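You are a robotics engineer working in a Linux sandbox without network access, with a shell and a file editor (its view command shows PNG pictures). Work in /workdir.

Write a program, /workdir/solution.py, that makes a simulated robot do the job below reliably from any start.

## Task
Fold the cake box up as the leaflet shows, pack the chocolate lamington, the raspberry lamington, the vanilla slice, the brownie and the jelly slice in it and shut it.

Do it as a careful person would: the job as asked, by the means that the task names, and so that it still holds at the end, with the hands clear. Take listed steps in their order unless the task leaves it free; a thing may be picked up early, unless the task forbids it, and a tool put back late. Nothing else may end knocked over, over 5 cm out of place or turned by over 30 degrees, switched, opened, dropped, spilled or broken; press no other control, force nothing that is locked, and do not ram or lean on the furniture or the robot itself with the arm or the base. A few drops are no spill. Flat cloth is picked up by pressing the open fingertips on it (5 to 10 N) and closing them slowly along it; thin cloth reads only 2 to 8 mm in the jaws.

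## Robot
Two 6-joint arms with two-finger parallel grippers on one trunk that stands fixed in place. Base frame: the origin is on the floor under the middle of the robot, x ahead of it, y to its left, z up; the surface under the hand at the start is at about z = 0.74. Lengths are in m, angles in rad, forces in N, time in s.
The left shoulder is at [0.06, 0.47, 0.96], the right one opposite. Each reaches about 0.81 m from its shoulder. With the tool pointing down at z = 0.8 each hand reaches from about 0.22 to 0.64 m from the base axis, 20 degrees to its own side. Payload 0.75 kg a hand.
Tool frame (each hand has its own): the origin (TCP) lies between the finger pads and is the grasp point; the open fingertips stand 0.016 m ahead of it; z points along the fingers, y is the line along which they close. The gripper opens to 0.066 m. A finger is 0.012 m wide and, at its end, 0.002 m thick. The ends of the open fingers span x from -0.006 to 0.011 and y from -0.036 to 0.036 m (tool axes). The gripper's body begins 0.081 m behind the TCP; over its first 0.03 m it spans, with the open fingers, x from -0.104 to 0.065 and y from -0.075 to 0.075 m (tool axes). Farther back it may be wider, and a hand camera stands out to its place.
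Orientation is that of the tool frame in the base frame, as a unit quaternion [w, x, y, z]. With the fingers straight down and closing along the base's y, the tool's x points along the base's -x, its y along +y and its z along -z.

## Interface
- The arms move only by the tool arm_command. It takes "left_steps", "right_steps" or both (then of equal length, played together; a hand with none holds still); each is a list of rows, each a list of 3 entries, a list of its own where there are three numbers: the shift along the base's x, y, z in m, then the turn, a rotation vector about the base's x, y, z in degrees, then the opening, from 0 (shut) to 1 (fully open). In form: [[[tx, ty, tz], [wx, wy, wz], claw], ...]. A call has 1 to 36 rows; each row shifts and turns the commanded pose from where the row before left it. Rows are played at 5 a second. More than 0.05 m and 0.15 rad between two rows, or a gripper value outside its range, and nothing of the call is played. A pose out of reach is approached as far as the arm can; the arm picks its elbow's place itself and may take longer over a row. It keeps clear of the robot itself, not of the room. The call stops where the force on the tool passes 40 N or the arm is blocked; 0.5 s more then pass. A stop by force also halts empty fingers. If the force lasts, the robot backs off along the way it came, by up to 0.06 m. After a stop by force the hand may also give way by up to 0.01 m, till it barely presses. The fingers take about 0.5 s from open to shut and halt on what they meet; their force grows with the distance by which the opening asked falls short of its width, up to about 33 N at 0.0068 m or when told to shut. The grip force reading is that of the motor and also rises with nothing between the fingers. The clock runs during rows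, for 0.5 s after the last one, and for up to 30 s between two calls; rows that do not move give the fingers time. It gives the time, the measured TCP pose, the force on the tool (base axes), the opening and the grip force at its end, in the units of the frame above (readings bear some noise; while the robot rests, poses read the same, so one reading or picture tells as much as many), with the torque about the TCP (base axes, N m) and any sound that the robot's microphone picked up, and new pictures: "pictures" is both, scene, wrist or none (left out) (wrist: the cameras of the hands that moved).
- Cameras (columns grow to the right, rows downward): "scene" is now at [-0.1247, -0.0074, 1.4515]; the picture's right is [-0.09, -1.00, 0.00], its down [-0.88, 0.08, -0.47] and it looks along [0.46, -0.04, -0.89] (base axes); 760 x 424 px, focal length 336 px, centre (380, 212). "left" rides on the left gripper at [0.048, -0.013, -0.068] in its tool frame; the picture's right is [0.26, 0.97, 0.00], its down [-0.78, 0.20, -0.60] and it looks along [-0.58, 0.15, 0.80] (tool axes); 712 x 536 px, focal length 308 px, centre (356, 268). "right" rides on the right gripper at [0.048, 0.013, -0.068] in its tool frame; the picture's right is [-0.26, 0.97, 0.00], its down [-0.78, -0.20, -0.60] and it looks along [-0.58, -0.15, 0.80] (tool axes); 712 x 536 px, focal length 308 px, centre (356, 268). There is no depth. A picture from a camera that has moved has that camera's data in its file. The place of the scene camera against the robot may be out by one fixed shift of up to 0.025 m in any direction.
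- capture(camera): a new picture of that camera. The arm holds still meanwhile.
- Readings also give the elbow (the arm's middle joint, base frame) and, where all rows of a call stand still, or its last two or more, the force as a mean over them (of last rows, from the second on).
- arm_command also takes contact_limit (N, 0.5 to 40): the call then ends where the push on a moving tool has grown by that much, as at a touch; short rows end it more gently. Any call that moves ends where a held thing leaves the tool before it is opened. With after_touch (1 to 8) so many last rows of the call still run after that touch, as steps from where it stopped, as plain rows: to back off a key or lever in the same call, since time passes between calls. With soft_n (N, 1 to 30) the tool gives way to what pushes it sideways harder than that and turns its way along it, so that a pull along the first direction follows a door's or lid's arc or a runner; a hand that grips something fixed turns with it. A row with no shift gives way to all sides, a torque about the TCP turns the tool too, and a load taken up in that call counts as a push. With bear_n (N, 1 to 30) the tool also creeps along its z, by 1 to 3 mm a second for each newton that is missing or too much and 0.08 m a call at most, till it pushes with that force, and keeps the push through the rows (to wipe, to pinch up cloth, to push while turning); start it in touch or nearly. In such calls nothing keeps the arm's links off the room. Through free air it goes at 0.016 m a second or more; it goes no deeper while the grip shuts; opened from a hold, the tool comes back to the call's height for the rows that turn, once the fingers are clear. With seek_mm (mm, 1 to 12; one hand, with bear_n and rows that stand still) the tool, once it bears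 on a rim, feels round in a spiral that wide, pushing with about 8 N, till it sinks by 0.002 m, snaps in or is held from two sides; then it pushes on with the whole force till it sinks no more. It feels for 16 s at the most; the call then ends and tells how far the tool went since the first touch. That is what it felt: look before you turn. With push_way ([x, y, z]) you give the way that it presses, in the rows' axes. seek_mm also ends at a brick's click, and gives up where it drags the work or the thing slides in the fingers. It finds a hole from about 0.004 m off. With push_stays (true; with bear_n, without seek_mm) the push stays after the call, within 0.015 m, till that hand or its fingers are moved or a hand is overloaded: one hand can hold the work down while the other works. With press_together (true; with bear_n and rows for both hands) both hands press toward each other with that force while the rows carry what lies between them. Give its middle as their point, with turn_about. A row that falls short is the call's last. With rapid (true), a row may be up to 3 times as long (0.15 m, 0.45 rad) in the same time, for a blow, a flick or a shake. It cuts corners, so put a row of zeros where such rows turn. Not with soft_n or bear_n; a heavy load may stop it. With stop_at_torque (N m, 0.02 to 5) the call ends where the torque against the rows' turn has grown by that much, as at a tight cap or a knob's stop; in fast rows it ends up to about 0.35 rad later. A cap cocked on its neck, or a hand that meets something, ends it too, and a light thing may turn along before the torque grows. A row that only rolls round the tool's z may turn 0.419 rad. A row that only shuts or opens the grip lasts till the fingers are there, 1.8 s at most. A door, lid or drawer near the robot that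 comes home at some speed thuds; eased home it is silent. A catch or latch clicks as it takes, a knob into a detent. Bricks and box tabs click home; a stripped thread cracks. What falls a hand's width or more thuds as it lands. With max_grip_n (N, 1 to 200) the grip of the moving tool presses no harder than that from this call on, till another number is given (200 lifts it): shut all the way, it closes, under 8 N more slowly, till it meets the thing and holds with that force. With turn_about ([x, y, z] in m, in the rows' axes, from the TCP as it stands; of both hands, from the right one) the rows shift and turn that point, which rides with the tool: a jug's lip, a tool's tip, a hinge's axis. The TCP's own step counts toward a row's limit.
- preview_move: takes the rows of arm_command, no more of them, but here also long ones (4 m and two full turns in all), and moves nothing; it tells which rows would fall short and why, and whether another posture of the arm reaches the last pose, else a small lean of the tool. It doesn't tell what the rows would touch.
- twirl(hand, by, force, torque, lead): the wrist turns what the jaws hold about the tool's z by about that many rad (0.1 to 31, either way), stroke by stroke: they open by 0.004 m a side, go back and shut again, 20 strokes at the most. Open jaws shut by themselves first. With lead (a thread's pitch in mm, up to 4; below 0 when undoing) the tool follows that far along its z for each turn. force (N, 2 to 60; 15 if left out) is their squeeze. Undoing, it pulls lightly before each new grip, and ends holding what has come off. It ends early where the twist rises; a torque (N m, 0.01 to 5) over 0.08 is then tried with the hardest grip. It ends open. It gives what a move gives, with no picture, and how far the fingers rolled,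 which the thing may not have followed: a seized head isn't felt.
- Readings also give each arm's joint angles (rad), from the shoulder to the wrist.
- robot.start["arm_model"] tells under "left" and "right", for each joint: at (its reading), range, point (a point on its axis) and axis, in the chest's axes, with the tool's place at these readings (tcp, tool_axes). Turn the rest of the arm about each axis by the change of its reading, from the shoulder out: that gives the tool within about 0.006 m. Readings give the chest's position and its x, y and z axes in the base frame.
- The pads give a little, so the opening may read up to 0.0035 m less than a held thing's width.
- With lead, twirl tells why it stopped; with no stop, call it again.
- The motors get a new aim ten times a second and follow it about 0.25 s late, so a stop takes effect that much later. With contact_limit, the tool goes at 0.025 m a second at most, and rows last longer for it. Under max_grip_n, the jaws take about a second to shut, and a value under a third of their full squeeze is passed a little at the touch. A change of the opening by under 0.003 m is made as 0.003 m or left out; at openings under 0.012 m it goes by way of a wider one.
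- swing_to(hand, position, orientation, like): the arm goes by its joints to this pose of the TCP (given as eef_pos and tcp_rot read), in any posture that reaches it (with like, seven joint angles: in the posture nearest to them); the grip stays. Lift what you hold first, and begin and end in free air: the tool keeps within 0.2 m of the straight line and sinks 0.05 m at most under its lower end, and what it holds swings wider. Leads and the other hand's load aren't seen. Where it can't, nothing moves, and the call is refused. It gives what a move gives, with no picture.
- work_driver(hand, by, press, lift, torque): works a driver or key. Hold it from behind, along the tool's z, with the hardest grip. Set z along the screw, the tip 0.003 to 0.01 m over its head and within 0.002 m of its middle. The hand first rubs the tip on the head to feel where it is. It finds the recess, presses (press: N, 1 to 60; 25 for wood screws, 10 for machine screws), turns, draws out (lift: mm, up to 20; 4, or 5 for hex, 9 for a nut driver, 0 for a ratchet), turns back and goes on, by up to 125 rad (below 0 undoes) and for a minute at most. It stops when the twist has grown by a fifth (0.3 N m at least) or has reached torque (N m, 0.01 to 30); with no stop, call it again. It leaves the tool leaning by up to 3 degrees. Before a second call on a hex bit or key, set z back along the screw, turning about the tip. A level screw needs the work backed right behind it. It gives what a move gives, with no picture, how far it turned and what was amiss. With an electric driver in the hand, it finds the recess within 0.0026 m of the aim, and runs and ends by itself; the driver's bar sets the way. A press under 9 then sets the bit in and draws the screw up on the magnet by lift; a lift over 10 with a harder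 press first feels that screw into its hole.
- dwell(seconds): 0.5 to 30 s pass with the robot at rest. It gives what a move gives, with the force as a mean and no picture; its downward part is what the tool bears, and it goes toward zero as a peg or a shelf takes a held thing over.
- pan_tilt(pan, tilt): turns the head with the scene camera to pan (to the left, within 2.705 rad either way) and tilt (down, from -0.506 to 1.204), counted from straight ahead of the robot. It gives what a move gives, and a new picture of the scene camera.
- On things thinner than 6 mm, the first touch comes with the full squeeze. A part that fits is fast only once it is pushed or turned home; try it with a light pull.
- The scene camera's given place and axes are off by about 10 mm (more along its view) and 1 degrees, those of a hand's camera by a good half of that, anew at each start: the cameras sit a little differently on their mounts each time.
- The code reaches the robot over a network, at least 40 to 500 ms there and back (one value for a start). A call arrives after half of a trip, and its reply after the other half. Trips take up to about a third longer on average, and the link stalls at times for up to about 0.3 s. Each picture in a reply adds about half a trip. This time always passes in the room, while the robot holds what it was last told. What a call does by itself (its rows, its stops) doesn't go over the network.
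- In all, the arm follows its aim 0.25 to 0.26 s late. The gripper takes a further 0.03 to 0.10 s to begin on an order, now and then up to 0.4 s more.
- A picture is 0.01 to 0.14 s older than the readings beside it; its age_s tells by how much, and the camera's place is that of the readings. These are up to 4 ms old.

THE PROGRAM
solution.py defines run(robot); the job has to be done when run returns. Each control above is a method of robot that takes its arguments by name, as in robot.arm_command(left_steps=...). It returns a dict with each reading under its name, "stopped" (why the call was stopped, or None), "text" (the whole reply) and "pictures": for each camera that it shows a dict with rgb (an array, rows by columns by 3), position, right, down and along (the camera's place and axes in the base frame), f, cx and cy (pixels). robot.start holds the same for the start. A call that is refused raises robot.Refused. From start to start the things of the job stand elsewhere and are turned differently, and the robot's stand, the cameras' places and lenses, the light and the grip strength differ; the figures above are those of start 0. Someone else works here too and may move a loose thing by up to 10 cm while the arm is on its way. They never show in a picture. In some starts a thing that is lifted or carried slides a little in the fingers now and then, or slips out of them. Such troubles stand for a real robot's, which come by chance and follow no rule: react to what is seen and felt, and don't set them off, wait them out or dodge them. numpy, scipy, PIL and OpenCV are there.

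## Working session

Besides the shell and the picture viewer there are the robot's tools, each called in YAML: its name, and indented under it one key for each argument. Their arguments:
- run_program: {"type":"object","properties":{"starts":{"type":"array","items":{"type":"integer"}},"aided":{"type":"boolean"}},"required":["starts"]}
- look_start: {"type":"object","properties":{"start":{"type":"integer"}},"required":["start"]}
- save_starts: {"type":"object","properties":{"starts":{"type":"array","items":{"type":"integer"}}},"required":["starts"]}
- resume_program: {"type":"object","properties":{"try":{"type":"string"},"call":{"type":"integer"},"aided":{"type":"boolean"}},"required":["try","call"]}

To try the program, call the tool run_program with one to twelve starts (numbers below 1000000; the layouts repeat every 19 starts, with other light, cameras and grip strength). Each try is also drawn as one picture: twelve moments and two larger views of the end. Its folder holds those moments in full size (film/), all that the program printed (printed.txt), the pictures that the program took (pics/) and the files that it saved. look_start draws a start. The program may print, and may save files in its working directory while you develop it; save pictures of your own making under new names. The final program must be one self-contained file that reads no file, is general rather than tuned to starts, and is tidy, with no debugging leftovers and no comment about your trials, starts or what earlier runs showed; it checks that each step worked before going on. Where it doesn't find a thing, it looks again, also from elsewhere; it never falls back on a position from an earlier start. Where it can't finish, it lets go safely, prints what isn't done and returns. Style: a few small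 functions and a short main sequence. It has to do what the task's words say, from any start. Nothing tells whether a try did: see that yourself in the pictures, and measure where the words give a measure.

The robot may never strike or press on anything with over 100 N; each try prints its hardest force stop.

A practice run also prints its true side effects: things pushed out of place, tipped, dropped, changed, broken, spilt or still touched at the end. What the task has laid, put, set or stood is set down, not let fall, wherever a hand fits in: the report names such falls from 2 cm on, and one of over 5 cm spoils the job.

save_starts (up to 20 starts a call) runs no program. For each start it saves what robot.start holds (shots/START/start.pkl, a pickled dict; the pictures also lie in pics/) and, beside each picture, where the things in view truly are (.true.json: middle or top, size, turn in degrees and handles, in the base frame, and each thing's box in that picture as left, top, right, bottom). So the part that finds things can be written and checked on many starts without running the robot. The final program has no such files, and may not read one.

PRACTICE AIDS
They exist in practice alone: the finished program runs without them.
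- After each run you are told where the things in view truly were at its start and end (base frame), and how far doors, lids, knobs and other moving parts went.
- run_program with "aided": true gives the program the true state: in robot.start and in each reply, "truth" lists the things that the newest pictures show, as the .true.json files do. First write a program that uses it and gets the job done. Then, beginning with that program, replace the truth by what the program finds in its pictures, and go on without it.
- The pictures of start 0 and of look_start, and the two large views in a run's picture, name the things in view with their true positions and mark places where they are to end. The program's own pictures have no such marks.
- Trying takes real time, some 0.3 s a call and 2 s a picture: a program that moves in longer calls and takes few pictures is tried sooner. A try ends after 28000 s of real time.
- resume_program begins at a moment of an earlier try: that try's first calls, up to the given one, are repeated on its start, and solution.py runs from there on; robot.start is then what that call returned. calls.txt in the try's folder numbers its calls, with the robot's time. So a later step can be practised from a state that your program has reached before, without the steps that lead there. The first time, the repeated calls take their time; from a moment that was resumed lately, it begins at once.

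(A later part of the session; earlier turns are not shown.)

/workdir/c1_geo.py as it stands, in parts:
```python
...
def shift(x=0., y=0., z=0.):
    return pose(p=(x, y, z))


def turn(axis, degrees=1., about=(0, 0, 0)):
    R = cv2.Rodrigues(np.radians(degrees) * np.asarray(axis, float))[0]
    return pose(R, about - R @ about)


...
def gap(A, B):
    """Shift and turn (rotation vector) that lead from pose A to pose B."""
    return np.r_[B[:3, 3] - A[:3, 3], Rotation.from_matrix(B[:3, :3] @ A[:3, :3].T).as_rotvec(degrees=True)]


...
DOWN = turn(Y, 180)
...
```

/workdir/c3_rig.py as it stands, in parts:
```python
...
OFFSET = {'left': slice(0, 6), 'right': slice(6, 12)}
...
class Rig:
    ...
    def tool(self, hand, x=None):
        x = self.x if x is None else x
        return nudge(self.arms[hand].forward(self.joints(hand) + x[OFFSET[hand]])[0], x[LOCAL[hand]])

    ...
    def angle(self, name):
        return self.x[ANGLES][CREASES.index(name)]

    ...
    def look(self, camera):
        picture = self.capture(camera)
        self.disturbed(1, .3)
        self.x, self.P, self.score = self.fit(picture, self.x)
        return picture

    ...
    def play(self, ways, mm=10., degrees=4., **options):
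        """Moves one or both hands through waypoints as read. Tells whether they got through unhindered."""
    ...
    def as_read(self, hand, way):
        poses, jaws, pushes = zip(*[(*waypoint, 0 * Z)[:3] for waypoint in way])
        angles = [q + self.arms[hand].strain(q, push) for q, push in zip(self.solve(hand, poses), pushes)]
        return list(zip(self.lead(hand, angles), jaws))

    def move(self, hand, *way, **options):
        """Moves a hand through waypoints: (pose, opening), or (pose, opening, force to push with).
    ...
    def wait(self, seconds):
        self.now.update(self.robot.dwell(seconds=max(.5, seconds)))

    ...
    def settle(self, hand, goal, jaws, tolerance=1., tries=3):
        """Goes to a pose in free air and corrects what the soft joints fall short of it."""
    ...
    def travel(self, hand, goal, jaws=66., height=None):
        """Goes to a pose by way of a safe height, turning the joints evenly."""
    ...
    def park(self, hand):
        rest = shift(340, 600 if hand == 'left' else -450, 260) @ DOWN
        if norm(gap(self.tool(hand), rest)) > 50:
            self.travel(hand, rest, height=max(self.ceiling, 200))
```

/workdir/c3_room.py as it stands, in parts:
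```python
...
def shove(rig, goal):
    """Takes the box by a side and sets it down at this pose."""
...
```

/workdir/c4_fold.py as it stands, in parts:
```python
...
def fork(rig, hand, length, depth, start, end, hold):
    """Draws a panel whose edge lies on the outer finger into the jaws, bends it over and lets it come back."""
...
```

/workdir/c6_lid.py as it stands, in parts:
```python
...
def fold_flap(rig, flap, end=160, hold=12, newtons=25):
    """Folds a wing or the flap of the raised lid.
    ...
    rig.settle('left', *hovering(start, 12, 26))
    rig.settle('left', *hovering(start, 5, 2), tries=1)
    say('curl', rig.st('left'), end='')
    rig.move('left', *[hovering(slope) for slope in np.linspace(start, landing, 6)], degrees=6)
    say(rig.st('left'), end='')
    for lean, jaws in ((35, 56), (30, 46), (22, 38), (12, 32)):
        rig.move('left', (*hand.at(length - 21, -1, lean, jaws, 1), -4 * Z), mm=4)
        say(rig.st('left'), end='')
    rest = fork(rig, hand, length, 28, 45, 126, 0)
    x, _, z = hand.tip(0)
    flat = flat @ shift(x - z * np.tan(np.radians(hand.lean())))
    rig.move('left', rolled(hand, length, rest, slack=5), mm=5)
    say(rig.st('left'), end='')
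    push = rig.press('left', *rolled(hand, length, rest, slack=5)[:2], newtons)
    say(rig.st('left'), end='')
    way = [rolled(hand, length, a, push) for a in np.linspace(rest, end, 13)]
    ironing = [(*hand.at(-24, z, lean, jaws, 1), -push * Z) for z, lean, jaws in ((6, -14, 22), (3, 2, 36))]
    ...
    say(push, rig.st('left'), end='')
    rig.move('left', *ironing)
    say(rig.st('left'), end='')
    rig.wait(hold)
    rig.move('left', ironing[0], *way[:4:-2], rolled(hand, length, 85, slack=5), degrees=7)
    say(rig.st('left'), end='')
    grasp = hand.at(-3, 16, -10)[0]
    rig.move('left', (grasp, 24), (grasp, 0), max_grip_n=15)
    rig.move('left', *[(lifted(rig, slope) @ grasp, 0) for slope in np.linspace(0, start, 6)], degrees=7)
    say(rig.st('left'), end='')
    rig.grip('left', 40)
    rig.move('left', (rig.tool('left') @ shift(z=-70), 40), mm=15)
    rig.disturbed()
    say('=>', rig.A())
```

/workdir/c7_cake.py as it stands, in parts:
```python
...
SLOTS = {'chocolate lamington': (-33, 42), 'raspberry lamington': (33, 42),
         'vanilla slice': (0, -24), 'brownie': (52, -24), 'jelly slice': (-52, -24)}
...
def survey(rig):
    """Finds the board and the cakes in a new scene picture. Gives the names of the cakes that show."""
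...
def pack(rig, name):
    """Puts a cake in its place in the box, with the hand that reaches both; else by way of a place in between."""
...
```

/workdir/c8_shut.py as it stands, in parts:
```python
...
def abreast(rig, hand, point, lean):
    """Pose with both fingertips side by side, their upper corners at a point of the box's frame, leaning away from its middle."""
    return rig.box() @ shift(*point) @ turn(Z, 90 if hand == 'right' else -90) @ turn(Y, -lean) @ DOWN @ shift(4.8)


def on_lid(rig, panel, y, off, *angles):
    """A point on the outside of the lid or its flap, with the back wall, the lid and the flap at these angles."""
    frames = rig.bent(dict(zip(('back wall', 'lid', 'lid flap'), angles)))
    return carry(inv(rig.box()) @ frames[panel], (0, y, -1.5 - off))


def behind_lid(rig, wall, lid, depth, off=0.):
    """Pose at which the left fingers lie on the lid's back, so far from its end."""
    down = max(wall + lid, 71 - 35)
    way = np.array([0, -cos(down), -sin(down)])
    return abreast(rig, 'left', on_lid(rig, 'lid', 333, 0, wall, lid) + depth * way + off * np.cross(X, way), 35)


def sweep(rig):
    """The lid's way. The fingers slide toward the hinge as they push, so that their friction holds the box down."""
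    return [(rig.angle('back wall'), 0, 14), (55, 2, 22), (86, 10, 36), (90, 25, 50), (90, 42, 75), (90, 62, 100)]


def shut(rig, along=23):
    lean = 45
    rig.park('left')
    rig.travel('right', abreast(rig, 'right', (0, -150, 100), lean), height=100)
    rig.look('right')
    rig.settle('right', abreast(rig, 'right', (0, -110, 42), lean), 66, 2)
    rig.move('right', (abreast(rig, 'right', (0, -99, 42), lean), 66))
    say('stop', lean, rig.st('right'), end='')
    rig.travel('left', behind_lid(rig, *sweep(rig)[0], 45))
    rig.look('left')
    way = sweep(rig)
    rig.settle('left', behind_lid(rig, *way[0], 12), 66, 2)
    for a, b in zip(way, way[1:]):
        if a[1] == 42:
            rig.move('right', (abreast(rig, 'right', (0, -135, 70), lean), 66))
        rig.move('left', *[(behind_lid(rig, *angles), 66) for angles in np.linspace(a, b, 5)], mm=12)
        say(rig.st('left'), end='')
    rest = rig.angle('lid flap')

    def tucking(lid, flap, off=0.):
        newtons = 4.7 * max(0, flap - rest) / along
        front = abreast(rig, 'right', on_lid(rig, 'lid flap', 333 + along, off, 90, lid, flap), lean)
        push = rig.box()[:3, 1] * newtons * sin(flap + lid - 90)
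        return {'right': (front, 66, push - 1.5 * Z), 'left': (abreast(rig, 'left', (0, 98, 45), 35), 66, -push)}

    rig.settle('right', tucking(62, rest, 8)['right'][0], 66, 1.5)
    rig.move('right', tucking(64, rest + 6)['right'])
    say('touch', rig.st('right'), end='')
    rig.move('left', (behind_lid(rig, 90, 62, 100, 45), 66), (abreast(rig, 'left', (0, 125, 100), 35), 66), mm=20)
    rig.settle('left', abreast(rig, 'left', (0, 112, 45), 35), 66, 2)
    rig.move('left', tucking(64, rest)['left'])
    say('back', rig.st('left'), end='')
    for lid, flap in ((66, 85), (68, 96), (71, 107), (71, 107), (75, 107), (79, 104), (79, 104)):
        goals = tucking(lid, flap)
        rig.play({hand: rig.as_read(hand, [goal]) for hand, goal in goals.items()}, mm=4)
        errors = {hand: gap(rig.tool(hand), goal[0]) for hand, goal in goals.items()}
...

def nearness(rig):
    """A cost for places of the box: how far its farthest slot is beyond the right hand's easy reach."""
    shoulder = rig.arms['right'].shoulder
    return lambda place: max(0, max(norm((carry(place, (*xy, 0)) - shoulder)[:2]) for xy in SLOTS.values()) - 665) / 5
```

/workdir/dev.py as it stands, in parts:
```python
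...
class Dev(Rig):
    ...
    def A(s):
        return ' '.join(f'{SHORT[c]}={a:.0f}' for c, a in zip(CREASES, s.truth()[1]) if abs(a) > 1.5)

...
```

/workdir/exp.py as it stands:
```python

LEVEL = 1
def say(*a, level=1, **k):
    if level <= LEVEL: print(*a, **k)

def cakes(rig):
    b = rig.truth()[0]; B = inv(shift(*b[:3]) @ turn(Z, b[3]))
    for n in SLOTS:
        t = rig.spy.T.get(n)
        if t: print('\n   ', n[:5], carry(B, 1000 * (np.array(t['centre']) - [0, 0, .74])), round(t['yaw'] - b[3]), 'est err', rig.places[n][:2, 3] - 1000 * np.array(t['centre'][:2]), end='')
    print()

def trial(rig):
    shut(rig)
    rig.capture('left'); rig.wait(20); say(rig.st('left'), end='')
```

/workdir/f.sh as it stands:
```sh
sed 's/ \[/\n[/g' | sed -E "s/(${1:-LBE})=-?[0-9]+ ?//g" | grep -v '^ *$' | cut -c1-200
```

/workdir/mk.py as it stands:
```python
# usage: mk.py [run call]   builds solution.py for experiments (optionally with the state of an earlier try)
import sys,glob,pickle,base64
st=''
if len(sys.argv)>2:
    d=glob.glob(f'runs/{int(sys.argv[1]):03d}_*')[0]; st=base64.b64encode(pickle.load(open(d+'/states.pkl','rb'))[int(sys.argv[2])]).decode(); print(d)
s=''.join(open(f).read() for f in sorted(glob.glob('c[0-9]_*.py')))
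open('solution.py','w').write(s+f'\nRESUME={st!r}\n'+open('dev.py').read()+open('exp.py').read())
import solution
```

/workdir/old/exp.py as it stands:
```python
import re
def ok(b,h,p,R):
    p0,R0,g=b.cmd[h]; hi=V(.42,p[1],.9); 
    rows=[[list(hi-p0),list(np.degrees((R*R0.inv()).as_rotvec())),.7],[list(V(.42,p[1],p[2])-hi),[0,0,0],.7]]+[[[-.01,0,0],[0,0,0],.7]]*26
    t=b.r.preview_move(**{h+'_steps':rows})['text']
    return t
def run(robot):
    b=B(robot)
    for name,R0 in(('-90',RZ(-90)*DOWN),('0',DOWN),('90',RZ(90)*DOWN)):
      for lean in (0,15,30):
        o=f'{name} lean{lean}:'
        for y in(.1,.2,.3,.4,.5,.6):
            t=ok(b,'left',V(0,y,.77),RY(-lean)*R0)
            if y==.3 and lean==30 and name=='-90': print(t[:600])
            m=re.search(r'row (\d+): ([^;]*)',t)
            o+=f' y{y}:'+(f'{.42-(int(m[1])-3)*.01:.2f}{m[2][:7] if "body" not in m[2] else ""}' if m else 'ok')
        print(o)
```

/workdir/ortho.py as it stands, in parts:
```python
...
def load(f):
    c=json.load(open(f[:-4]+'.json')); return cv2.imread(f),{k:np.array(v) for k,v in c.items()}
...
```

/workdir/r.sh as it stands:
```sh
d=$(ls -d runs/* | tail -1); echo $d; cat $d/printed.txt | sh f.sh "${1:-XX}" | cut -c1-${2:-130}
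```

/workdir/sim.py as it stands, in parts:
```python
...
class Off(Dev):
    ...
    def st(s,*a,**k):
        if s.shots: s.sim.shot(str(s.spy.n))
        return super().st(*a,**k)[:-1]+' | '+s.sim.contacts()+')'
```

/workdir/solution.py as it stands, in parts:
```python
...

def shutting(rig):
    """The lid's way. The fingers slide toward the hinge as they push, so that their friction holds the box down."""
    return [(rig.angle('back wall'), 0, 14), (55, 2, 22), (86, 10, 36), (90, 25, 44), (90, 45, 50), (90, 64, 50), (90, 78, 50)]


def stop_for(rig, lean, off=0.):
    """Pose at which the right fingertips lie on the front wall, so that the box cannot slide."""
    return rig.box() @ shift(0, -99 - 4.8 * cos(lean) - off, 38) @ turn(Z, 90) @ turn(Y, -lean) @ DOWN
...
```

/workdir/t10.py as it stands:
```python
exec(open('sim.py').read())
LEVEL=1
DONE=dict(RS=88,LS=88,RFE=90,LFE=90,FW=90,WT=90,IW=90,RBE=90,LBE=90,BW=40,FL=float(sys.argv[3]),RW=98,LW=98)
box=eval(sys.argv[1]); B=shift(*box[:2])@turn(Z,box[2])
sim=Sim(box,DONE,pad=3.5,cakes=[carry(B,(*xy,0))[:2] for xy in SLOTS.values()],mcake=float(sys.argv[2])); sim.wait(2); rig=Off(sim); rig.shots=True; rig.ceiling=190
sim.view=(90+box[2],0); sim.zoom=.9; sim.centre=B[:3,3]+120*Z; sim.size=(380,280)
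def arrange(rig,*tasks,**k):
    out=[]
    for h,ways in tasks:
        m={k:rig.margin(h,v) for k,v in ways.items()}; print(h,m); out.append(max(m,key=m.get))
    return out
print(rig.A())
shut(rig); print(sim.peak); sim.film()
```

View /workdir/a.png

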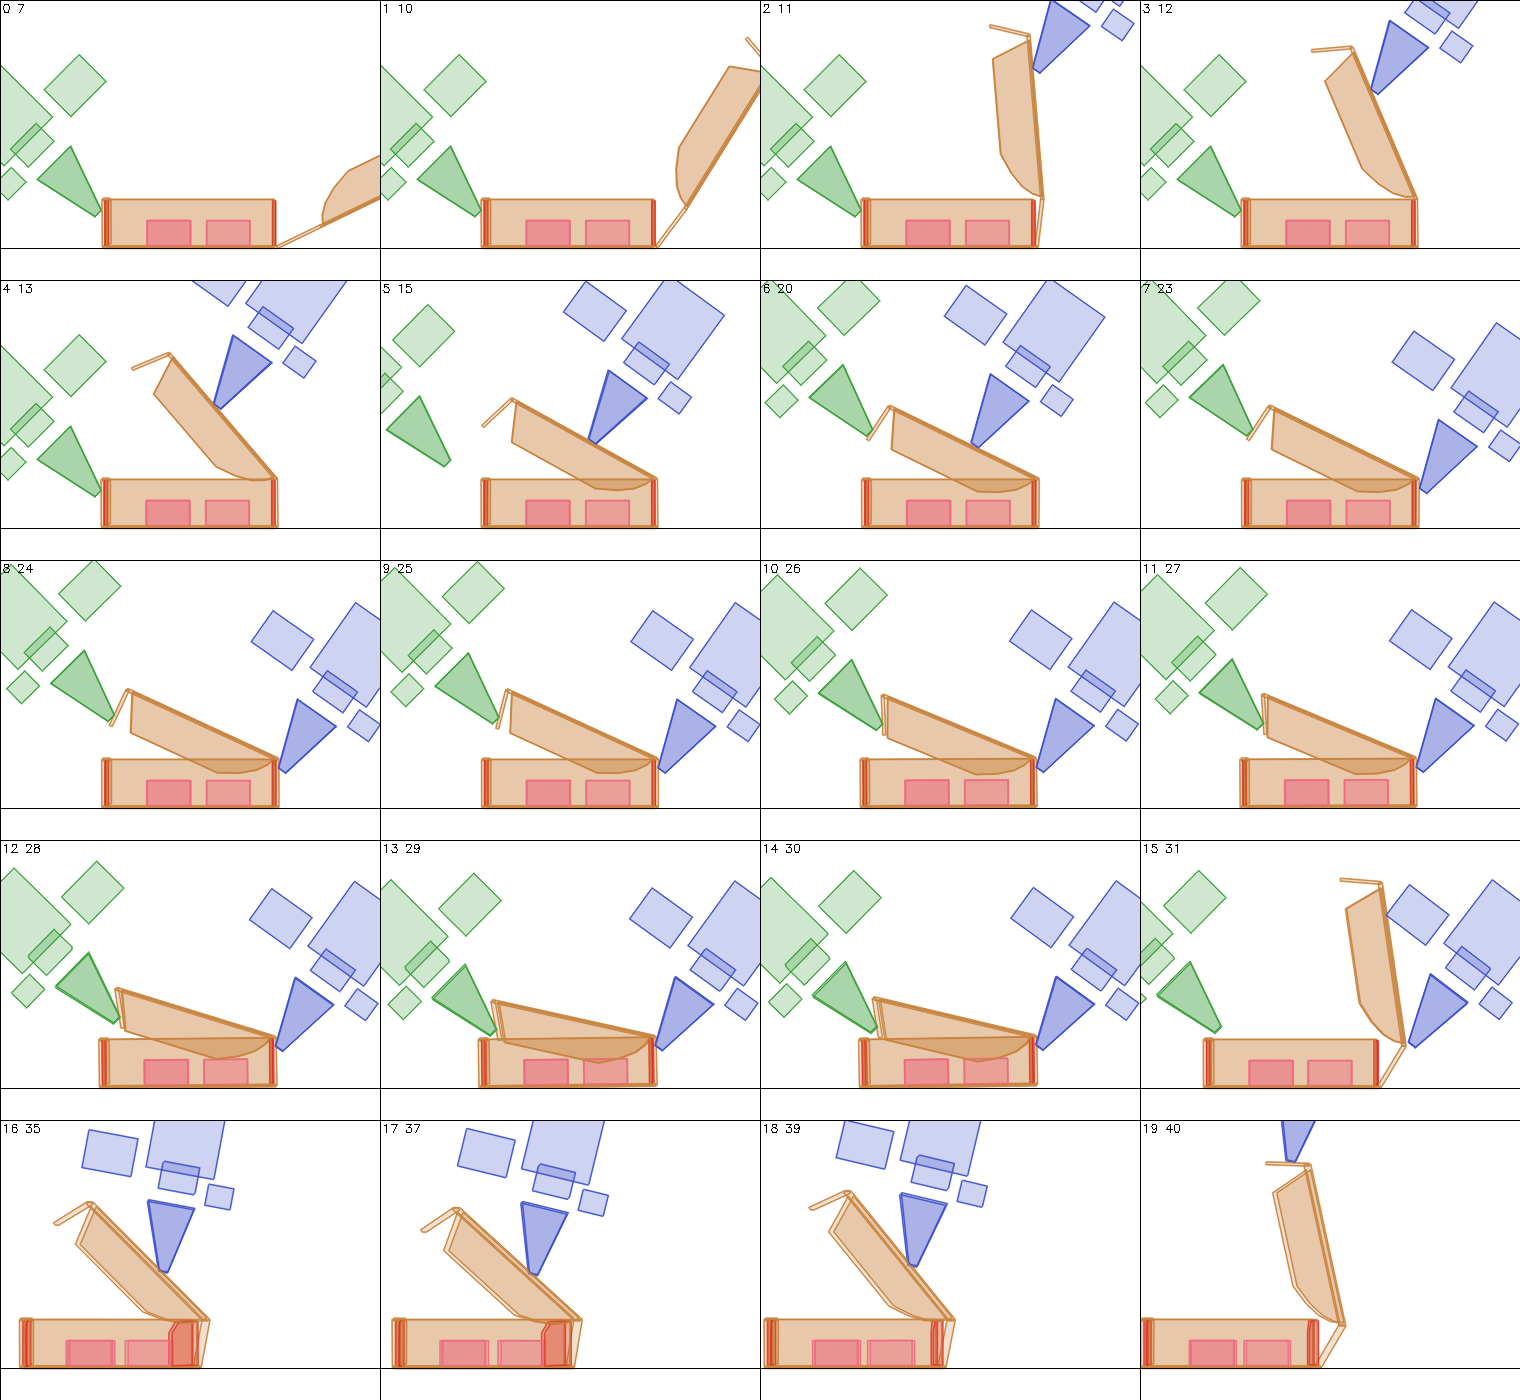

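```bash
cd /workdir && python3 - <<'E'
s=open('c8_shut.py').read()
a=s.index("def sweep(rig)"); b=s.index("def nearness")
s=s[:a]+'''def sweep(rig):
    """The lid's way. The fingers slide toward the hinge as they push, so that their friction holds the box down."""
    return [(rig.angle('back wall'), 0, 14), (55, 2, 22), (86, 10, 36), (90, 25, 48), (90, 42, 60), (90, 62, 70)]


def lower_lid(rig, lean):
    """Swings the lid most of the way down with the left hand, while the right keeps the box from sliding."""
    rig.park('left')
    rig.travel('right', abreast(rig, 'right', (0, -150, 100), lean), height=100)
    rig.look('right')
    rig.settle('right', abreast(rig, 'right', (0, -110, 42), lean), 66, 2)
    rig.move('right', (abreast(rig, 'right', (0, -99, 42), lean), 66))
    say('stop', lean, rig.st('right'), end='')
    rig.travel('left', behind_lid(rig, *sweep(rig)[0], 45))
    rig.look('left')
    way = sweep(rig)
    rig.settle('left', behind_lid(rig, *way[0], 12), 66, 2)
    for a, b in zip(way, way[1:]):
        if b == way[-1]:
            rig.move('right', (abreast(rig, 'right', (0, -140, 70), lean), 66))
        rig.move('left', *[(behind_lid(rig, *angles), 66) for angles in np.linspace(a, b, 5)], mm=12)
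        say(rig.st('left'), end='')
    rig.settle('left', behind_lid(rig, *way[-1]), 66, 1.5, 2)
    say(rig.st('left'), end='')


def tuck_flap(rig, lean, along=16):
    """The right fingertips bend the flap in and draw it down inside the front wall, while the left ones back the box."""
    rest, ahead = rig.angle('lid flap'), rig.box()[:3, 1]

    def goals(lid, flap, off=0., newtons=None):
        push = ahead * (4 * max(0, flap - rest) / (along + 3) if newtons is None else newtons)
        front = abreast(rig, 'right', on_lid(rig, 'lid flap', 333 + along, off, 90, lid, flap), lean)
        return {'right': (front, 66, push - Z), 'left': (abreast(rig, 'left', (0, 98, 45), 35), 66, -push)}

    def both(*state):
        rig.play({hand: rig.as_read(hand, [goal]) for hand, goal in goals(*state).items()}, mm=4)
        errors = {hand: gap(rig.tool(hand), goal[0]) for hand, goal in goals(*state).items()}
        for hand in errors:
            rig.trim[hand][:3] += .5 * errors[hand][:3]
        say('\\n', *errors['left'][:3].round(), *errors['right'][:3].round(), rig.st('right'), end='')

    rig.settle('right', goals(62, rest, 8)['right'][0], 66, 1.5)
    rig.move('right', goals(63, rest + 8, 0, 1)['right'])
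    say('touch', rig.st('right'), end='')
    rig.move('left', (behind_lid(rig, *sweep(rig)[-1], 45), 66), (abreast(rig, 'left', (0, 125, 110), 35), 66), mm=20)
    rig.settle('left', abreast(rig, 'left', (0, 112, 45), 35), 66, 2)
    rig.move('left', goals(64, rest)['left'])
    say('back', rig.st('left'), end='')
    trims = {hand: rig.trim[hand].copy() for hand in OFFSET}
    for lid, flap in ((66, 85), (68, 96), (71, 106), (73, 106), (77, 106), (82, 102), (84, 98)):
        both(lid, flap)
    rig.trim.update(trims)
    both(82, 94, 5, 0)
    rig.move('right', (abreast(rig, 'right', (0, -112, 75), lean), 66), (abreast(rig, 'right', (0, -105, 125), lean), 66))
    say('let', rig.st('right'), end='')


def press_lid(rig, lean):
    rig.move('right', *[(abreast(rig, 'right', (0, -62, z), lean), 66) for z in (120, 85)])
    say(rig.st('right'), end='')
    rig.move('right', (abreast(rig, 'right', (0, -62, 58), lean), 66, -10 * Z), mm=5)
    say(rig.st('right'), end='')
    rig.wait(20)
    rig.move('left', (abreast(rig, 'left', (0, 130, 50), 35), 66))
    rig.move('right', (abreast(rig, 'right', (0, -62, 75), lean), 66))
    say(rig.st('right'), end='')
    rig.move('right', (abreast(rig, 'right', (0, -150, 130), lean), 66))
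    say(rig.st('right'), end='')


def shut(rig, lean=45):
    lower_lid(rig, lean)
    tuck_flap(rig, lean)
    press_lid(rig, lean)


'''+s[b:]
open('c8_shut.py','w').write(s)
s=open('c6_lid.py').read()
a=s.index("    rest = fork(rig"); b=s.index("    rig.move('left', *[(lifted")
body=s[a:b].split('\n')
s=s[:a]+body[0]+"\n    grasp = rig.tool('left')\n    if wing:\n"+''.join('    '+l+'\n' for l in body[1:-1])+s[b:]
open('c6_lid.py','w').write(s)
E
python3 t10.py '(370,150,0)' .02 70 | sh f.sh 'RS|LS|RFE|LFE|FW|WT|IW|RBE|LBE'; head -c 1500 runs/050_start10/printed.txt | sh f.sh 'RS|LS|RFE|LFE|FW|WT|IW|RBE|LBE'; grep -n "resum\|321\|322" runs/050_start10/calls.txt | head
```

```text
  CLICK
BW=32 FL=70 RW=98 LW=98
stop 45 
[7](-0,-102,39 w66 g0 F-9,-11,6 b0,-0,-0 y0 BW=26 FL=70 RW=98 LW=98 | )
[10](0,224,176 w66 g0 F3,1,-7 b-0,-1,-0 y0 BW=53 LID=5 FL=70 RW=98 LW=98 | )
[11](2,95,197 w66 g0 F-11,6,3 b0,-1,-0 y0 BW=83 LID=12 FL=70 RW=98 LW=98 | WT/RFE:1 Lf-1/LID:1)
[12](3,48,176 w66 g0 F-11,7,5 b0,-1,-0 y0 BW=91 LID=22 FL=70 RW=98 LW=98 | WT/RFE:1 BW/RBE:1 WT/LFE:1 BW/LBE:1 Lf-1/LID:2)
[13](2,20,146 w66 g0 F-9,7,6 b0,-1,-0 y0 BW=91 LID=40 FL=70 RW=98 LW=98 | WT/RFE:1 WT/LFE:1 Lf-1/LID:2)
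[15](1,-1,109 w66 g0 F-6,4,8 b0,-1,-0 y0 BW=91 LID=61 FL=70 RW=98 LW=98 | WT/RFE:1 WT/LFE:1 Lf-1/LID:2)
[18](0,1,107 w66 g0 F-0,1,9 b0,-1,-0 y0 BW=91 LID=62 FL=70 RW=98 LW=98 | WT/RFE:1 WT/LFE:1 Lf-1/LID:2)touch 
[23](-1,-85,115 w66 g0 F-10,-14,5 b1,0,-0 y0 BW=89 LID=66 FL=78 RW=98 LW=98 | WT/RFE:1 WT/LFE:1 Lf+1/LID:1 Rf-1/FL:2)back 
[27](2,104,43 w66 g0 F-10,5,9 b1,1,-0 y0 BW=89 LID=65 FL=79 RW=98 LW=98 | WT/LFE:1 Lf+1/BW:1 Rf+1/FL:1 Rf-1/FL:1)
 -2.0 -1.0 -0.0 1.0 0.0 5.0 
[28](-1,-83,108 w66 g0 F0,-3,8 b0,1,-0 y0 BW=90 LID=66 FL=88 RW=98 LW=98 | WT/RFE:1 Lf+1/BW:2 Lf-1/BW:1 Rf+1/FL:4)
 -2.0 -0.0 -0.0 2.0 -1.0 2.0 
[29](-2,-82,103 w66 g0 F-7,-14,7 b-0,1,-0 y0 BW=91 LID=66 FL=97 RW=98 LW=98 | WT/RFE:1 BW/RBE:1 Lf+1/BW:4 Lf-1/BW:2 Rf+1/FL:3 Rf-1/FL:3)
 -1.0 1.0 -0.0 2.0 -3.0 -1.0 
[30](-2,-79,96 w66 g1 F-8,-17,7 b-1,0,-0 y-0 BW=91 LID=68 FL=109 RW=98 LW=98 | WT/RFE:3 BW/RBE:1 BW/LBE:1 Lf+1/BW:5 Lf-1/BW:3 Rf+1/FL:2 Rf-1/FL:4)
 -1.0 1.0 -1.0 3.0 -3.0 -2.0 
[31](-3,-80,91 w66 g1 F-0,-7,8 b-1,-0,0 y-0 BW=91 LID=70 FL=112 RW=98 LW=98 | WT/RFE:4 BW/RBE:1 BW/LBE:1 Lf+1/BW:5 Lf-1/BW:3 Rf+1/FL:2 Rf-1/FL:5)
 -1.0 2.0 -2.0 3.0 -2.0 1.0 
[32](-3,-84,76 w66 g1 F-0,-6,8 b-2,-1,1 y0 BW=91 LID=75 FL=112 RW=98 LW=98 | WT/RFE:3 BW/RBE:1 BW/LBE:1 Lf+1/BW:5 Lf-1/BW:2 Rf+1/FL:2 Rf-1/FL:4)
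 -0.0 3.0 -2.0 4.0 -1.0 2.0 
[33](-4,-87,59 w66 g0 F0,-4,7 b-2,-2,1 y0 BW=91 LID=80 FL=111 RW=98 LW=98 | WT/RFE:2 Lf+1/BW:4 Lf-1/BW:2 Rf+1/FL:1 Rf-1/FL:4)
 1.0 3.0 -0.0 4.0 -3.0 -4.0 
[34](-4,-87,58 w66 g1 F-2,-6,10 b-2,-2,-0 y0 BW=91 LID=80 FL=112 RW=98 LW=98 | WT/RFE:3 RBE/RW:1 LBE/LW:1 Rf-1/WT:3 Lf+1/BW:4 Lf-1/BW:2 Rf+1/FL:1 Rf-1/FL:5)
 -0.0 2.0 -1.0 2.0 1.0 3.0 
[35](-2,-97,58 w66 g0 F9,11,-5 b-2,-1,-0 y0 BW=90 LID=80 FL=96 RW=98 LW=98 | WT/RFE:1 IW/RFE:1 RBE/RW:1 IW/LFE:1 LBE/LW:1 IW/FL:2)let 
[36](1,-109,122 w66 g0 F0,-0,-6 b-2,-1,-0 y0 BW=90 LID=79 FL=96 RW=98 LW=98 | RBE/RW:1 LBE/LW:1 IW/FL:2)
[37](1,-66,79 w66 g0 F-0,-1,7 b-2,-1,-0 y0 BW=91 LID=83 FL=95 RW=98 LW=98 | BW/RBE:2 RBE/RW:3 BW/LBE:3 LBE/LW:3 IW/FL:1 Rf-1/LID:2)
[38](1,-67,52 w66 g0 F-5,-8,18 b-2,0,-0 y0 BW=91 LID=92 FL=87 RW=89 LW=89 | base/RBE:4 base/FL:12 IW/RFE:3 BW/RBE:27 RBE/RW:20 IW/LFE:3 BW/LBE:25 LBE/LW:20 IW/FL:6 Rf+1/LID:4 Rf-1/LID:8)
[41](-2,-67,70 w66 g0 F3,4,-5 b-1,1,-0 y-1 BW=91 LID=88 FL=91 RW=89 LW=89 | base/RBE:3 IW/RFE:1 BW/RBE:12 RBE/RW:14 IW/LFE:1 BW/LBE:9 LBE/LW:11 IW/FL:5)
[42](-0,-153,126 w66 g0 F9,10,-4 b-1,1,-0 y-1 BW=91 LID=87 FL=92 RW=89 LW=89 | BW/RBE:5 RBE/RW:6 BW/LBE:5 LBE/LW:6 IW/FL:2){}
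01:25:26
20.522755182340113 1 20
curl 
[326](-1,315,89 w66 g0 F-4,-1,2 b2,-1,-1 y1 BW=26 RW=91)
[327](-1,328,27 w66 g0 F-4,-3,1 b1,1,17 y1 BW=22 LID=-2 RW=91)
[328](-0,335,19 w56 g0 F-6,-4,17 b1,2,19 y1 BW=21 LID=-2 RW=91)
[329](-0,336,15 w45 g0 F4,1,7 b1,1,22 y1 BW=21 LID=-2 FL=4 RW=91)
[330](-0,337,10 w38 g0 F2,0,8 b1,0,28 y1 BW=20 FL=20 RW=91)
[331](-0,338,6 w32 g1 F1,1,7 b2,0,31 y1 BW=20 FL=36 RW=91)
[332](-9,1,13 w2 g33 F1,0,3 b-5,1,30 y0 BW=20 FL=126 RW=91)
[334](8,2,14 w2 g33 F-3,5,2 b-6,10,29 y0 BW=21 LID=-2 FL=66 RW=91)
[335](-1,330,10 w63 g0 F4,1,2 b-6,11,33 y0 BW=20 FL=66 RW=91)
[337](-1,330,8 w62 g0 F-6,2,27 b-6,11,33 y0 BW=20 FL=66 RW=91)12.840000000000002 
[338](-2,306,9 w16 g3 F-8,4,18 b-6,11,33 y0 BW=20 FL=162 RW=91)
[339](-0,307,7 w37 g3 F-7,6,21 b-6,11,33 y0 BW=20
140:140 321.8 s dwell
321:321 845.2 s arm_command
322:322 845.6 s capture
```

```bash
cd /workdir && python3 - <<'E'
import pickle
print(sorted(pickle.load(open('runs/050_start10/states.pkl','rb')))[:5])
s=open('c8_shut.py').read()
s=s.replace("def nearness(rig)",'''def shutting(rig):
    """What the two hands have to reach to shut the lid."""
    left = [behind_lid(rig, *angles) for angles in sweep(rig)[::2]] + [abreast(rig, 'left', (0, 98, 45), 35)]
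    return ('left', {35: left}), ('right', {lean: [abreast(rig, 'right', (0, y, 85), lean) for y in (-150, -55)] for lean in (45, 55)})


def nearness(rig)''')
open('c8_shut.py','w').write(s)
s=open('exp.py').read()
s=s[:s.index('def trial')]+'''def trial(rig):
    rig.places, rig.ceiling = {}, 190.
    fold_flap(rig, 'lid flap'); rig.look('left')
    shove(rig, shift(420, 320) @ turn(Z, -8))
    fold_flap(rig, 'left lid wing'); rig.look('left')
    rig.park('left'); rig.park('right')
    rig.views = [rig.look('scene')]
    print(survey(rig))
    _, lean = arrange(rig, *shutting(rig), cost=nearness(rig))
    rig.park('left')
    rig.travel('right', rig.box() @ shift(0, -170, 110) @ turn(Z, 75) @ turn(Y, -10) @ DOWN, height=110)
    rig.look('right')
    for name in SLOTS:
        pack(rig, name)
    cakes(rig); print('PACKED', rig.spy.n)
    shut(rig, lean)
    rig.park('right'); rig.park('left'); rig.wait(20); rig.look('scene'); print(rig.A())
'''
open('exp.py','w').write(s)
E
python3 mk.py 50 320
```

```text
[320, 321, 322, 323, 324]
runs/050_start10
```

resume_program:
  try: "050_start10"
  call: 320
  aided: true

```text
start 10: the program ran to its end; ended at 1399 s after 273 calls; force stops 0; side effects: jelly slice broken; picture: runs/054_start10/film.png
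truly, at the start (base frame, m): cake box middle [0.409, 0.338, 0.741], turned 4.0 degrees; chocolate lamington middle [0.464, -0.157, 0.764], turned 58.0 degrees; cake box inside top [0.409, 0.34, 0.743], turned 4.0 degrees; raspberry lamington middle [0.505, -0.091, 0.764], turned 58.0 degrees; vanilla slice middle [0.392, -0.112, 0.763], turned 58.0 degrees; brownie middle [0.432, -0.047, 0.762], turned 58.0 degrees; jelly slice middle [0.327, -0.046, 0.763], turned 58.0 degrees; cake box front wall middle [0.418, 0.215, 0.741], turned to -0.0 degrees (shut 90.0, open 0.0); cake box wall top middle [0.42, 0.185, 0.741], turned to -0.0 degrees (shut 90.0, open 0.0); cake box left front ear middle [0.3, 0.207, 0.741], turned to -0.0 degrees (shut 90.0, open 0.0); cake box inner wall middle [0.423, 0.156, 0.741], turned to -0.0 degrees (shut 90.0, open 0.0); cake box left side middle [0.291, 0.329, 0.741], turned to 0.0 degrees (shut 90.0, open 0.0); cake box right front ear middle [0.536, 0.225, 0.741], turned to -0.0 degrees (shut 90.0, open 0.0); cake box right side middle [0.526, 0.347, 0.741], turned to 0.0 degrees (shut 90.0, open 0.0); cake board middle [0.412, -0.08, 0.745], turned 58.0 degrees; cake box back wall middle [0.399, 0.461, 0.741], turned to -0.0 degrees (shut 90.0, open 0.0)
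truly, at the end (base frame, m): cake box middle [0.314, 0.182, 0.741], turned 1.0 degrees; chocolate lamington middle [0.283, 0.223, 0.757], turned 91.0 degrees; cake box inside top [0.314, 0.183, 0.743], turned 1.0 degrees; raspberry lamington middle [0.344, 0.225, 0.757], turned 90.0 degrees; vanilla slice middle [0.311, 0.159, 0.756], turned 1.0 degrees; brownie middle [0.363, 0.159, 0.755], turned 2.0 degrees; jelly slice middle [0.322, -0.054, 0.768], turned 59.0 degrees; cake box lid flap middle [0.308, 0.499, 0.851], turned to 65.5 degrees (shut 90.0, open 0.0); cake box right lid wing middle [0.396, 0.41, 0.816], turned to 90.7 degrees (shut 90.0, open 0.0); cake box lid middle [0.309, 0.413, 0.796], turned to -1.2 degrees (shut 90.0, open 0.0); cake box left lid wing middle [0.226, 0.407, 0.816], turned to 99.8 degrees (shut 90.0, open 0.0); cake box back wall middle [0.312, 0.303, 0.752], turned to 22.7 degrees (shut 90.0, open 0.0); cake box right back ear middle [0.375, 0.28, 0.769], turned to 83.0 degrees (shut 90.0, open 0.0); cake box left back ear middle [0.25, 0.276, 0.768], turned to 85.2 degrees (shut 90.0, open 0.0)
truly, parts that move: cake box front wall turns from 90 (shut) to 0 (open) degrees: -0 at the start, -0 to 89.6 on the way, 89.6 at the end; cake box wall top turns from 90 (shut) to 0 (open) degrees: -0 at the start, -0 to 78.5 on the way, 78.5 at the end; cake box left front ear turns from 90 (shut) to 0 (open) degrees: -0 at the start, -0 to -0 on the way, -0 at the end; cake box inner wall turns from 90 (shut) to 0 (open) degrees: -0 at the start, -0 to 100.6 on the way, 100.6 at the end; cake box left side turns from 90 (shut) to 0 (open) degrees: 0 at the start, 0 to 91.2 on the way, 90.6 at the end; cake box right front ear turns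 from 90 (shut) to 0 (open) degrees: -0 at the start, -0 to 89.8 on the way, 89.8 at the end; cake box right side turns from 90 (shut) to 0 (open) degrees: 0 at the start, 0 to 89.3 on the way, 88.5 at the end; cake box back wall turns from 90 (shut) to 0 (open) degrees: -0 at the start, -0 to 27.7 on the way, 22.7 at the end
 BW=23 FL=66 RW=91 LW=100) [492](32,43,89 w38 g4 F5,-4,-2 b-1,-1,-1 y0 RS=89 LS=91 RFE=90 LFE=90 RBE=83 LBE=85 FW=90 WT=78 IW=101 BW=23 FL=66 RW=91 LW=100) [495](32,41,71 w38 g4 F2,-2,0 b-1,-1,-1 y0 RS=89 LS=91 RFE=90 LFE=90 RBE=83 LBE=85 FW=90 WT=78 IW=101 BW=23 FL=66 RW=91 LW=100) [496](32,41,23 w38 g4 F0,-1,2 b-1,-1,-1 y0 RS=89 LS=91 RFE=90 LFE=90 RBE=83 LBE=85 FW=90 WT=78 IW=101 BW=23 FL=66 RW=91 LW=100) [497](32,42,13 w38 g4 F-4,3,3 b-1,-1,-1 y0 RS=89 LS=91 RFE=90 LFE=90 RBE=83 LBE=85 FW=90 WT=78 IW=101 BW=23 FL=66 RW=91 LW=100)
pack vanilla slice right (90, 35) 0 4.6 [312.4 158.7   3. ] spot [-3.   2.6  0.   0.   0.  -0.2]spot [ 0.1 -0.3  0.   0.   0.  -0. ] [517](77,-297,20 w32 g8 F-4,-2,4 b-1,-1,-1 y0 RS=89 LS=91 RFE=90 LFE=90 RBE=83 LBE=85 FW=90 WT=78 IW=101 BW=23 FL=66 RW=91 LW=100) [520](-2,-30,72 w30 g5 F-4,-10,1 b-1,-1,-1 y0 RS=89 LS=91 RFE=90 LFE=90 RBE=83 LBE=85 FW=90 WT=78 IW=101 BW=23 FL=66 RW=91 LW=100) [523](-0,-25,69 w30 g4 F6,12,-4 b-1,-1,-1 y0 RS=89 LS=91 RFE=90 LFE=90 RBE=83 LBE=85 FW=90 WT=78 IW=101 BW=23 FL=66 RW=91 LW=100) [525](-1,-24,23 w30 g5 F-6,-12,2 b-1,-1,-1 y0 RS=89 LS=91 RFE=90 LFE=90 RBE=83 LBE=85 FW=90 WT=78 IW=101 BW=23 FL=66 RW=91 LW=100) [526](-1,-24,13 w30 g5 F-5,-10,1 b-1,-1,-1 y0 RS=89 LS=91 RFE=90 LFE=90 RBE=83 LBE=85 FW=90 WT=78 IW=101 BW=23 FL=66 RW=91 LW=100)
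pack brownie left (270, 24) 0 5.0 [364.7 159.6   3. ] spot [-4.1  1.6  0.   0.   0.  -0. ]spot [-0. -0.  0.  0.  0.  0.] [545](120,-235,23 w32 g7 F-0,2,0 b-1,-1,-1 y0 RS=89 LS=91 RFE=90 LFE=90 RBE=83 LBE=85 FW=90 WT=78 IW=101 BW=23 FL=66 RW=91 LW=100) [548](52,-28,97 w31 g4 F5,-4,-2 b-1,-1,-1 y0 RS=89 LS=91 RFE=90 LFE=90 RBE=83 LBE=85 FW=90 WT=78 IW=101 BW=23 FL=66 RW=91 LW=100) [550](52,-29,75 w31 g4 F1,-1,2 b-1,-1,-1 y0 RS=89 LS=91 RFE=90 LFE=90 RBE=83 LBE=85 FW=90 WT=78 IW=101 BW=23 FL=66 RW=91 LW=100) [553](53,-28,27 w31 g4 F2,-2,-6 b-1,-1,-1 y0 RS=89 LS=91 RFE=90 LFE=90 RBE=83 LBE=85 FW=90 WT=78 IW=101 BW=23 FL=66 RW=91 LW=100) [555](51,-28,16 w31 g4 F-3,4,2 b-1,-1,-1 y0 RS=89 LS=91 RFE=90 LFE=90 RBE=83 LBE=85 FW=90 WT=78 IW=101 BW=23 FL=66 RW=91 LW=100)
pack jelly slice left (270, 0) 0 5.4 [260.4 158.1   3. ] 
pack jelly slice left (270, 0) 0 6.0 [262.3 158.    3. ] 
pack jelly slice left (270, 0) 0 6.0 [262.5 157.8   3. ] 
pack jelly slice left (270, 0) 0 6.0 [262.5 157.8   3. ] 
pack jelly slice left (270, 0) 0 6.0 [262.4 157.9   3. ] 
pack jelly slice left (270, 0) 0 6.0 [262.5 157.9   3. ] FAILED the jelly slice is not packed
real 466 calls 593
```

```bash
cd /workdir && sh r.sh 'RS|LS|RFE|LFE|FW|WT|IW|RBE|LBE|BW|FL|RW|LW' 150 | sed -n '/arrange/,$p' | tr '\n' ' ' | sed 's/pack/\npack/g' | sed -E 's/ b-?[0-9]+,-?[0-9]+,-?[0-9]+ y-?[0-9]+ //g'; ls runs/054_start10/pics | tail -30 | tr '\n' ' '; tail -42 runs/054_start10/calls.txt | tr '\n' ';'
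```

```text
arrange [310. 180.] 0 [35, 45] 10 shove  [385](6,-133,33 w2 g34 F-0,1,2)[-0.8  2.5 -0.  -0.  -0.   0.2]  
pack chocolate lamington right (270, 0) 0 6.0 [359.1  -3.7  10. ] spot [-1.1  7.2  0.   0.   0.  -0.5]spot [-0.2  0.2  0.   0.   0.  -0.2] [408](151,-339,19 w39 g5 F-2,-3,2) [411](48,-192,83 w38 g3 F-5,-10,-0) [414](49,-187,79 w38 g3 F-1,-1,-0) [416](47,-188,28 w38 g3 F-5,-9,2) [417](48,-187,19 w38 g3 F2,1,1) 
pack chocolate lamington left (270, 0) 0 6.0 [277.8 227.    3. ] spot [ -3.2 -10.9   0.    0.    0.   -1.4]spot [-0.6 -0.5  0.   0.   0.  -0.1] [434](43,-197,13 w41 g8 F-4,7,3) [437](-33,51,73 w39 g3 F1,-3,0) [439](-30,43,66 w39 g3 F2,-2,-1) [442](-30,42,15 w39 g3 F0,-1,-3) [444](-30,42,5 w39 g3 F4,-4,0) 
pack raspberry lamington right (270, 0) 0 6.0 [359.1  -3.7  10. ] spot [ 0.8  4.6  0.   0.   0.  -1.4]spot [-0.1  0.2  0.   0.   0.   0.1] [464](189,-275,16 w39 g3 F4,4,2) [467](46,-194,79 w38 g3 F5,9,-2) [470](46,-188,76 w38 g4 F-4,-5,-1) [472](46,-188,26 w38 g3 F0,0,3) [474](46,-189,15 w38 g3 F-1,-1,3) 
pack raspberry lamington left (270, 0) 0 6.0 [344.7 225.7   3. ] spot [-4.1 -8.2  0.  -0.  -0.   0. ]spot [-0.7 -0.3  0.  -0.  -0.   0. ] [489](40,-197,20 w39 g8 F-5,8,2) [492](32,43,89 w38 g4 F5,-4,-2) [495](32,41,71 w38 g4 F2,-2,0) [496](32,41,23 w38 g4 F0,-1,2) [497](32,42,13 w38 g4 F-4,3,3) 
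pack vanilla slice right (90, 35) 0 4.6 [312.4 158.7   3. ] spot [-3.   2.6  0.   0.   0.  -0.2]spot [ 0.1 -0.3  0.   0.   0.  -0. ] [517](77,-297,20 w32 g8 F-4,-2,4) [520](-2,-30,72 w30 g5 F-4,-10,1) [523](-0,-25,69 w30 g4 F6,12,-4) [525](-1,-24,23 w30 g5 F-6,-12,2) [526](-1,-24,13 w30 g5 F-5,-10,1) 
pack brownie left (270, 24) 0 5.0 [364.7 159.6   3. ] spot [-4.1  1.6  0.   0.   0.  -0. ]spot [-0. -0.  0.  0.  0.  0.] [545](120,-235,23 w32 g7 F-0,2,0) [548](52,-28,97 w31 g4 F5,-4,-2) [550](52,-29,75 w31 g4 F1,-1,2) [553](53,-28,27 w31 g4 F2,-2,-6) [555](51,-28,16 w31 g4 F-3,4,2) 
pack jelly slice left (270, 0) 0 5.4 [260.4 158.1   3. ]  
pack jelly slice left (270, 0) 0 6.0 [262.3 158.    3. ]  
pack jelly slice left (270, 0) 0 6.0 [262.5 157.8   3. ]  
pack jelly slice left (270, 0) 0 6.0 [262.5 157.8   3. ]  
pack jelly slice left (270, 0) 0 6.0 [262.4 157.9   3. ]  
pack jelly slice left (270, 0) 0 6.0 [262.5 157.9   3. ] FAILED the jelly slice is not 
packed real 466 calls 593 600_left.json 600_left.png 605_left.json 605_left.png 615_left.json 615_left.png 628_left.json 628_left.png 630_scene.json 630_scene.png 634_left.json 634_left.png 636_scene.json 636_scene.png 640_left.json 640_left.png 642_scene.json 642_scene.png 646_left.json 646_left.png 648_scene.json 648_scene.png 652_left.json 652_left.png 654_scene.json 654_scene.png 658_left.json 658_left.png 660_scene.json 660_scene.png 552 1295.6 s arm_command;553 1296.7 s arm_command;554 1298.0 s arm_command;555 1299.0 s arm_command;556 1300.3 s arm_command;557 1302.7 s arm_command;558 1308.0 s arm_command;559 1309.2 s arm_command;560 1310.4 s arm_command;561 1310.7 s capture;562 1318.0 s arm_command;563 1318.3 s capture;564 1325.6 s arm_command;565 1326.6 s arm_command;566 1327.7 s arm_command;567 1328.0 s capture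;568 1334.2 s arm_command;569 1334.5 s capture;570 1341.5 s arm_command;571 1342.6 s arm_command;572 1343.6 s arm_command;573 1344.0 s capture;574 1350.2 s arm_command;575 1350.5 s capture;576 1357.7 s arm_command;577 1358.7 s arm_command;578 1359.9 s arm_command;579 1360.3 s capture;580 1366.3 s arm_command;581 1366.7 s capture;582 1373.8 s arm_command;583 1374.9 s arm_command;584 1375.9 s arm_command;585 1376.2 s capture;586 1382.4 s arm_command;587 1382.7 s capture;588 1389.7 s arm_command;589 1390.8 s arm_command;590 1391.8 s arm_command;591 1392.1 s capture;592 1398.2 s arm_command;593 1398.6 s capture;
```

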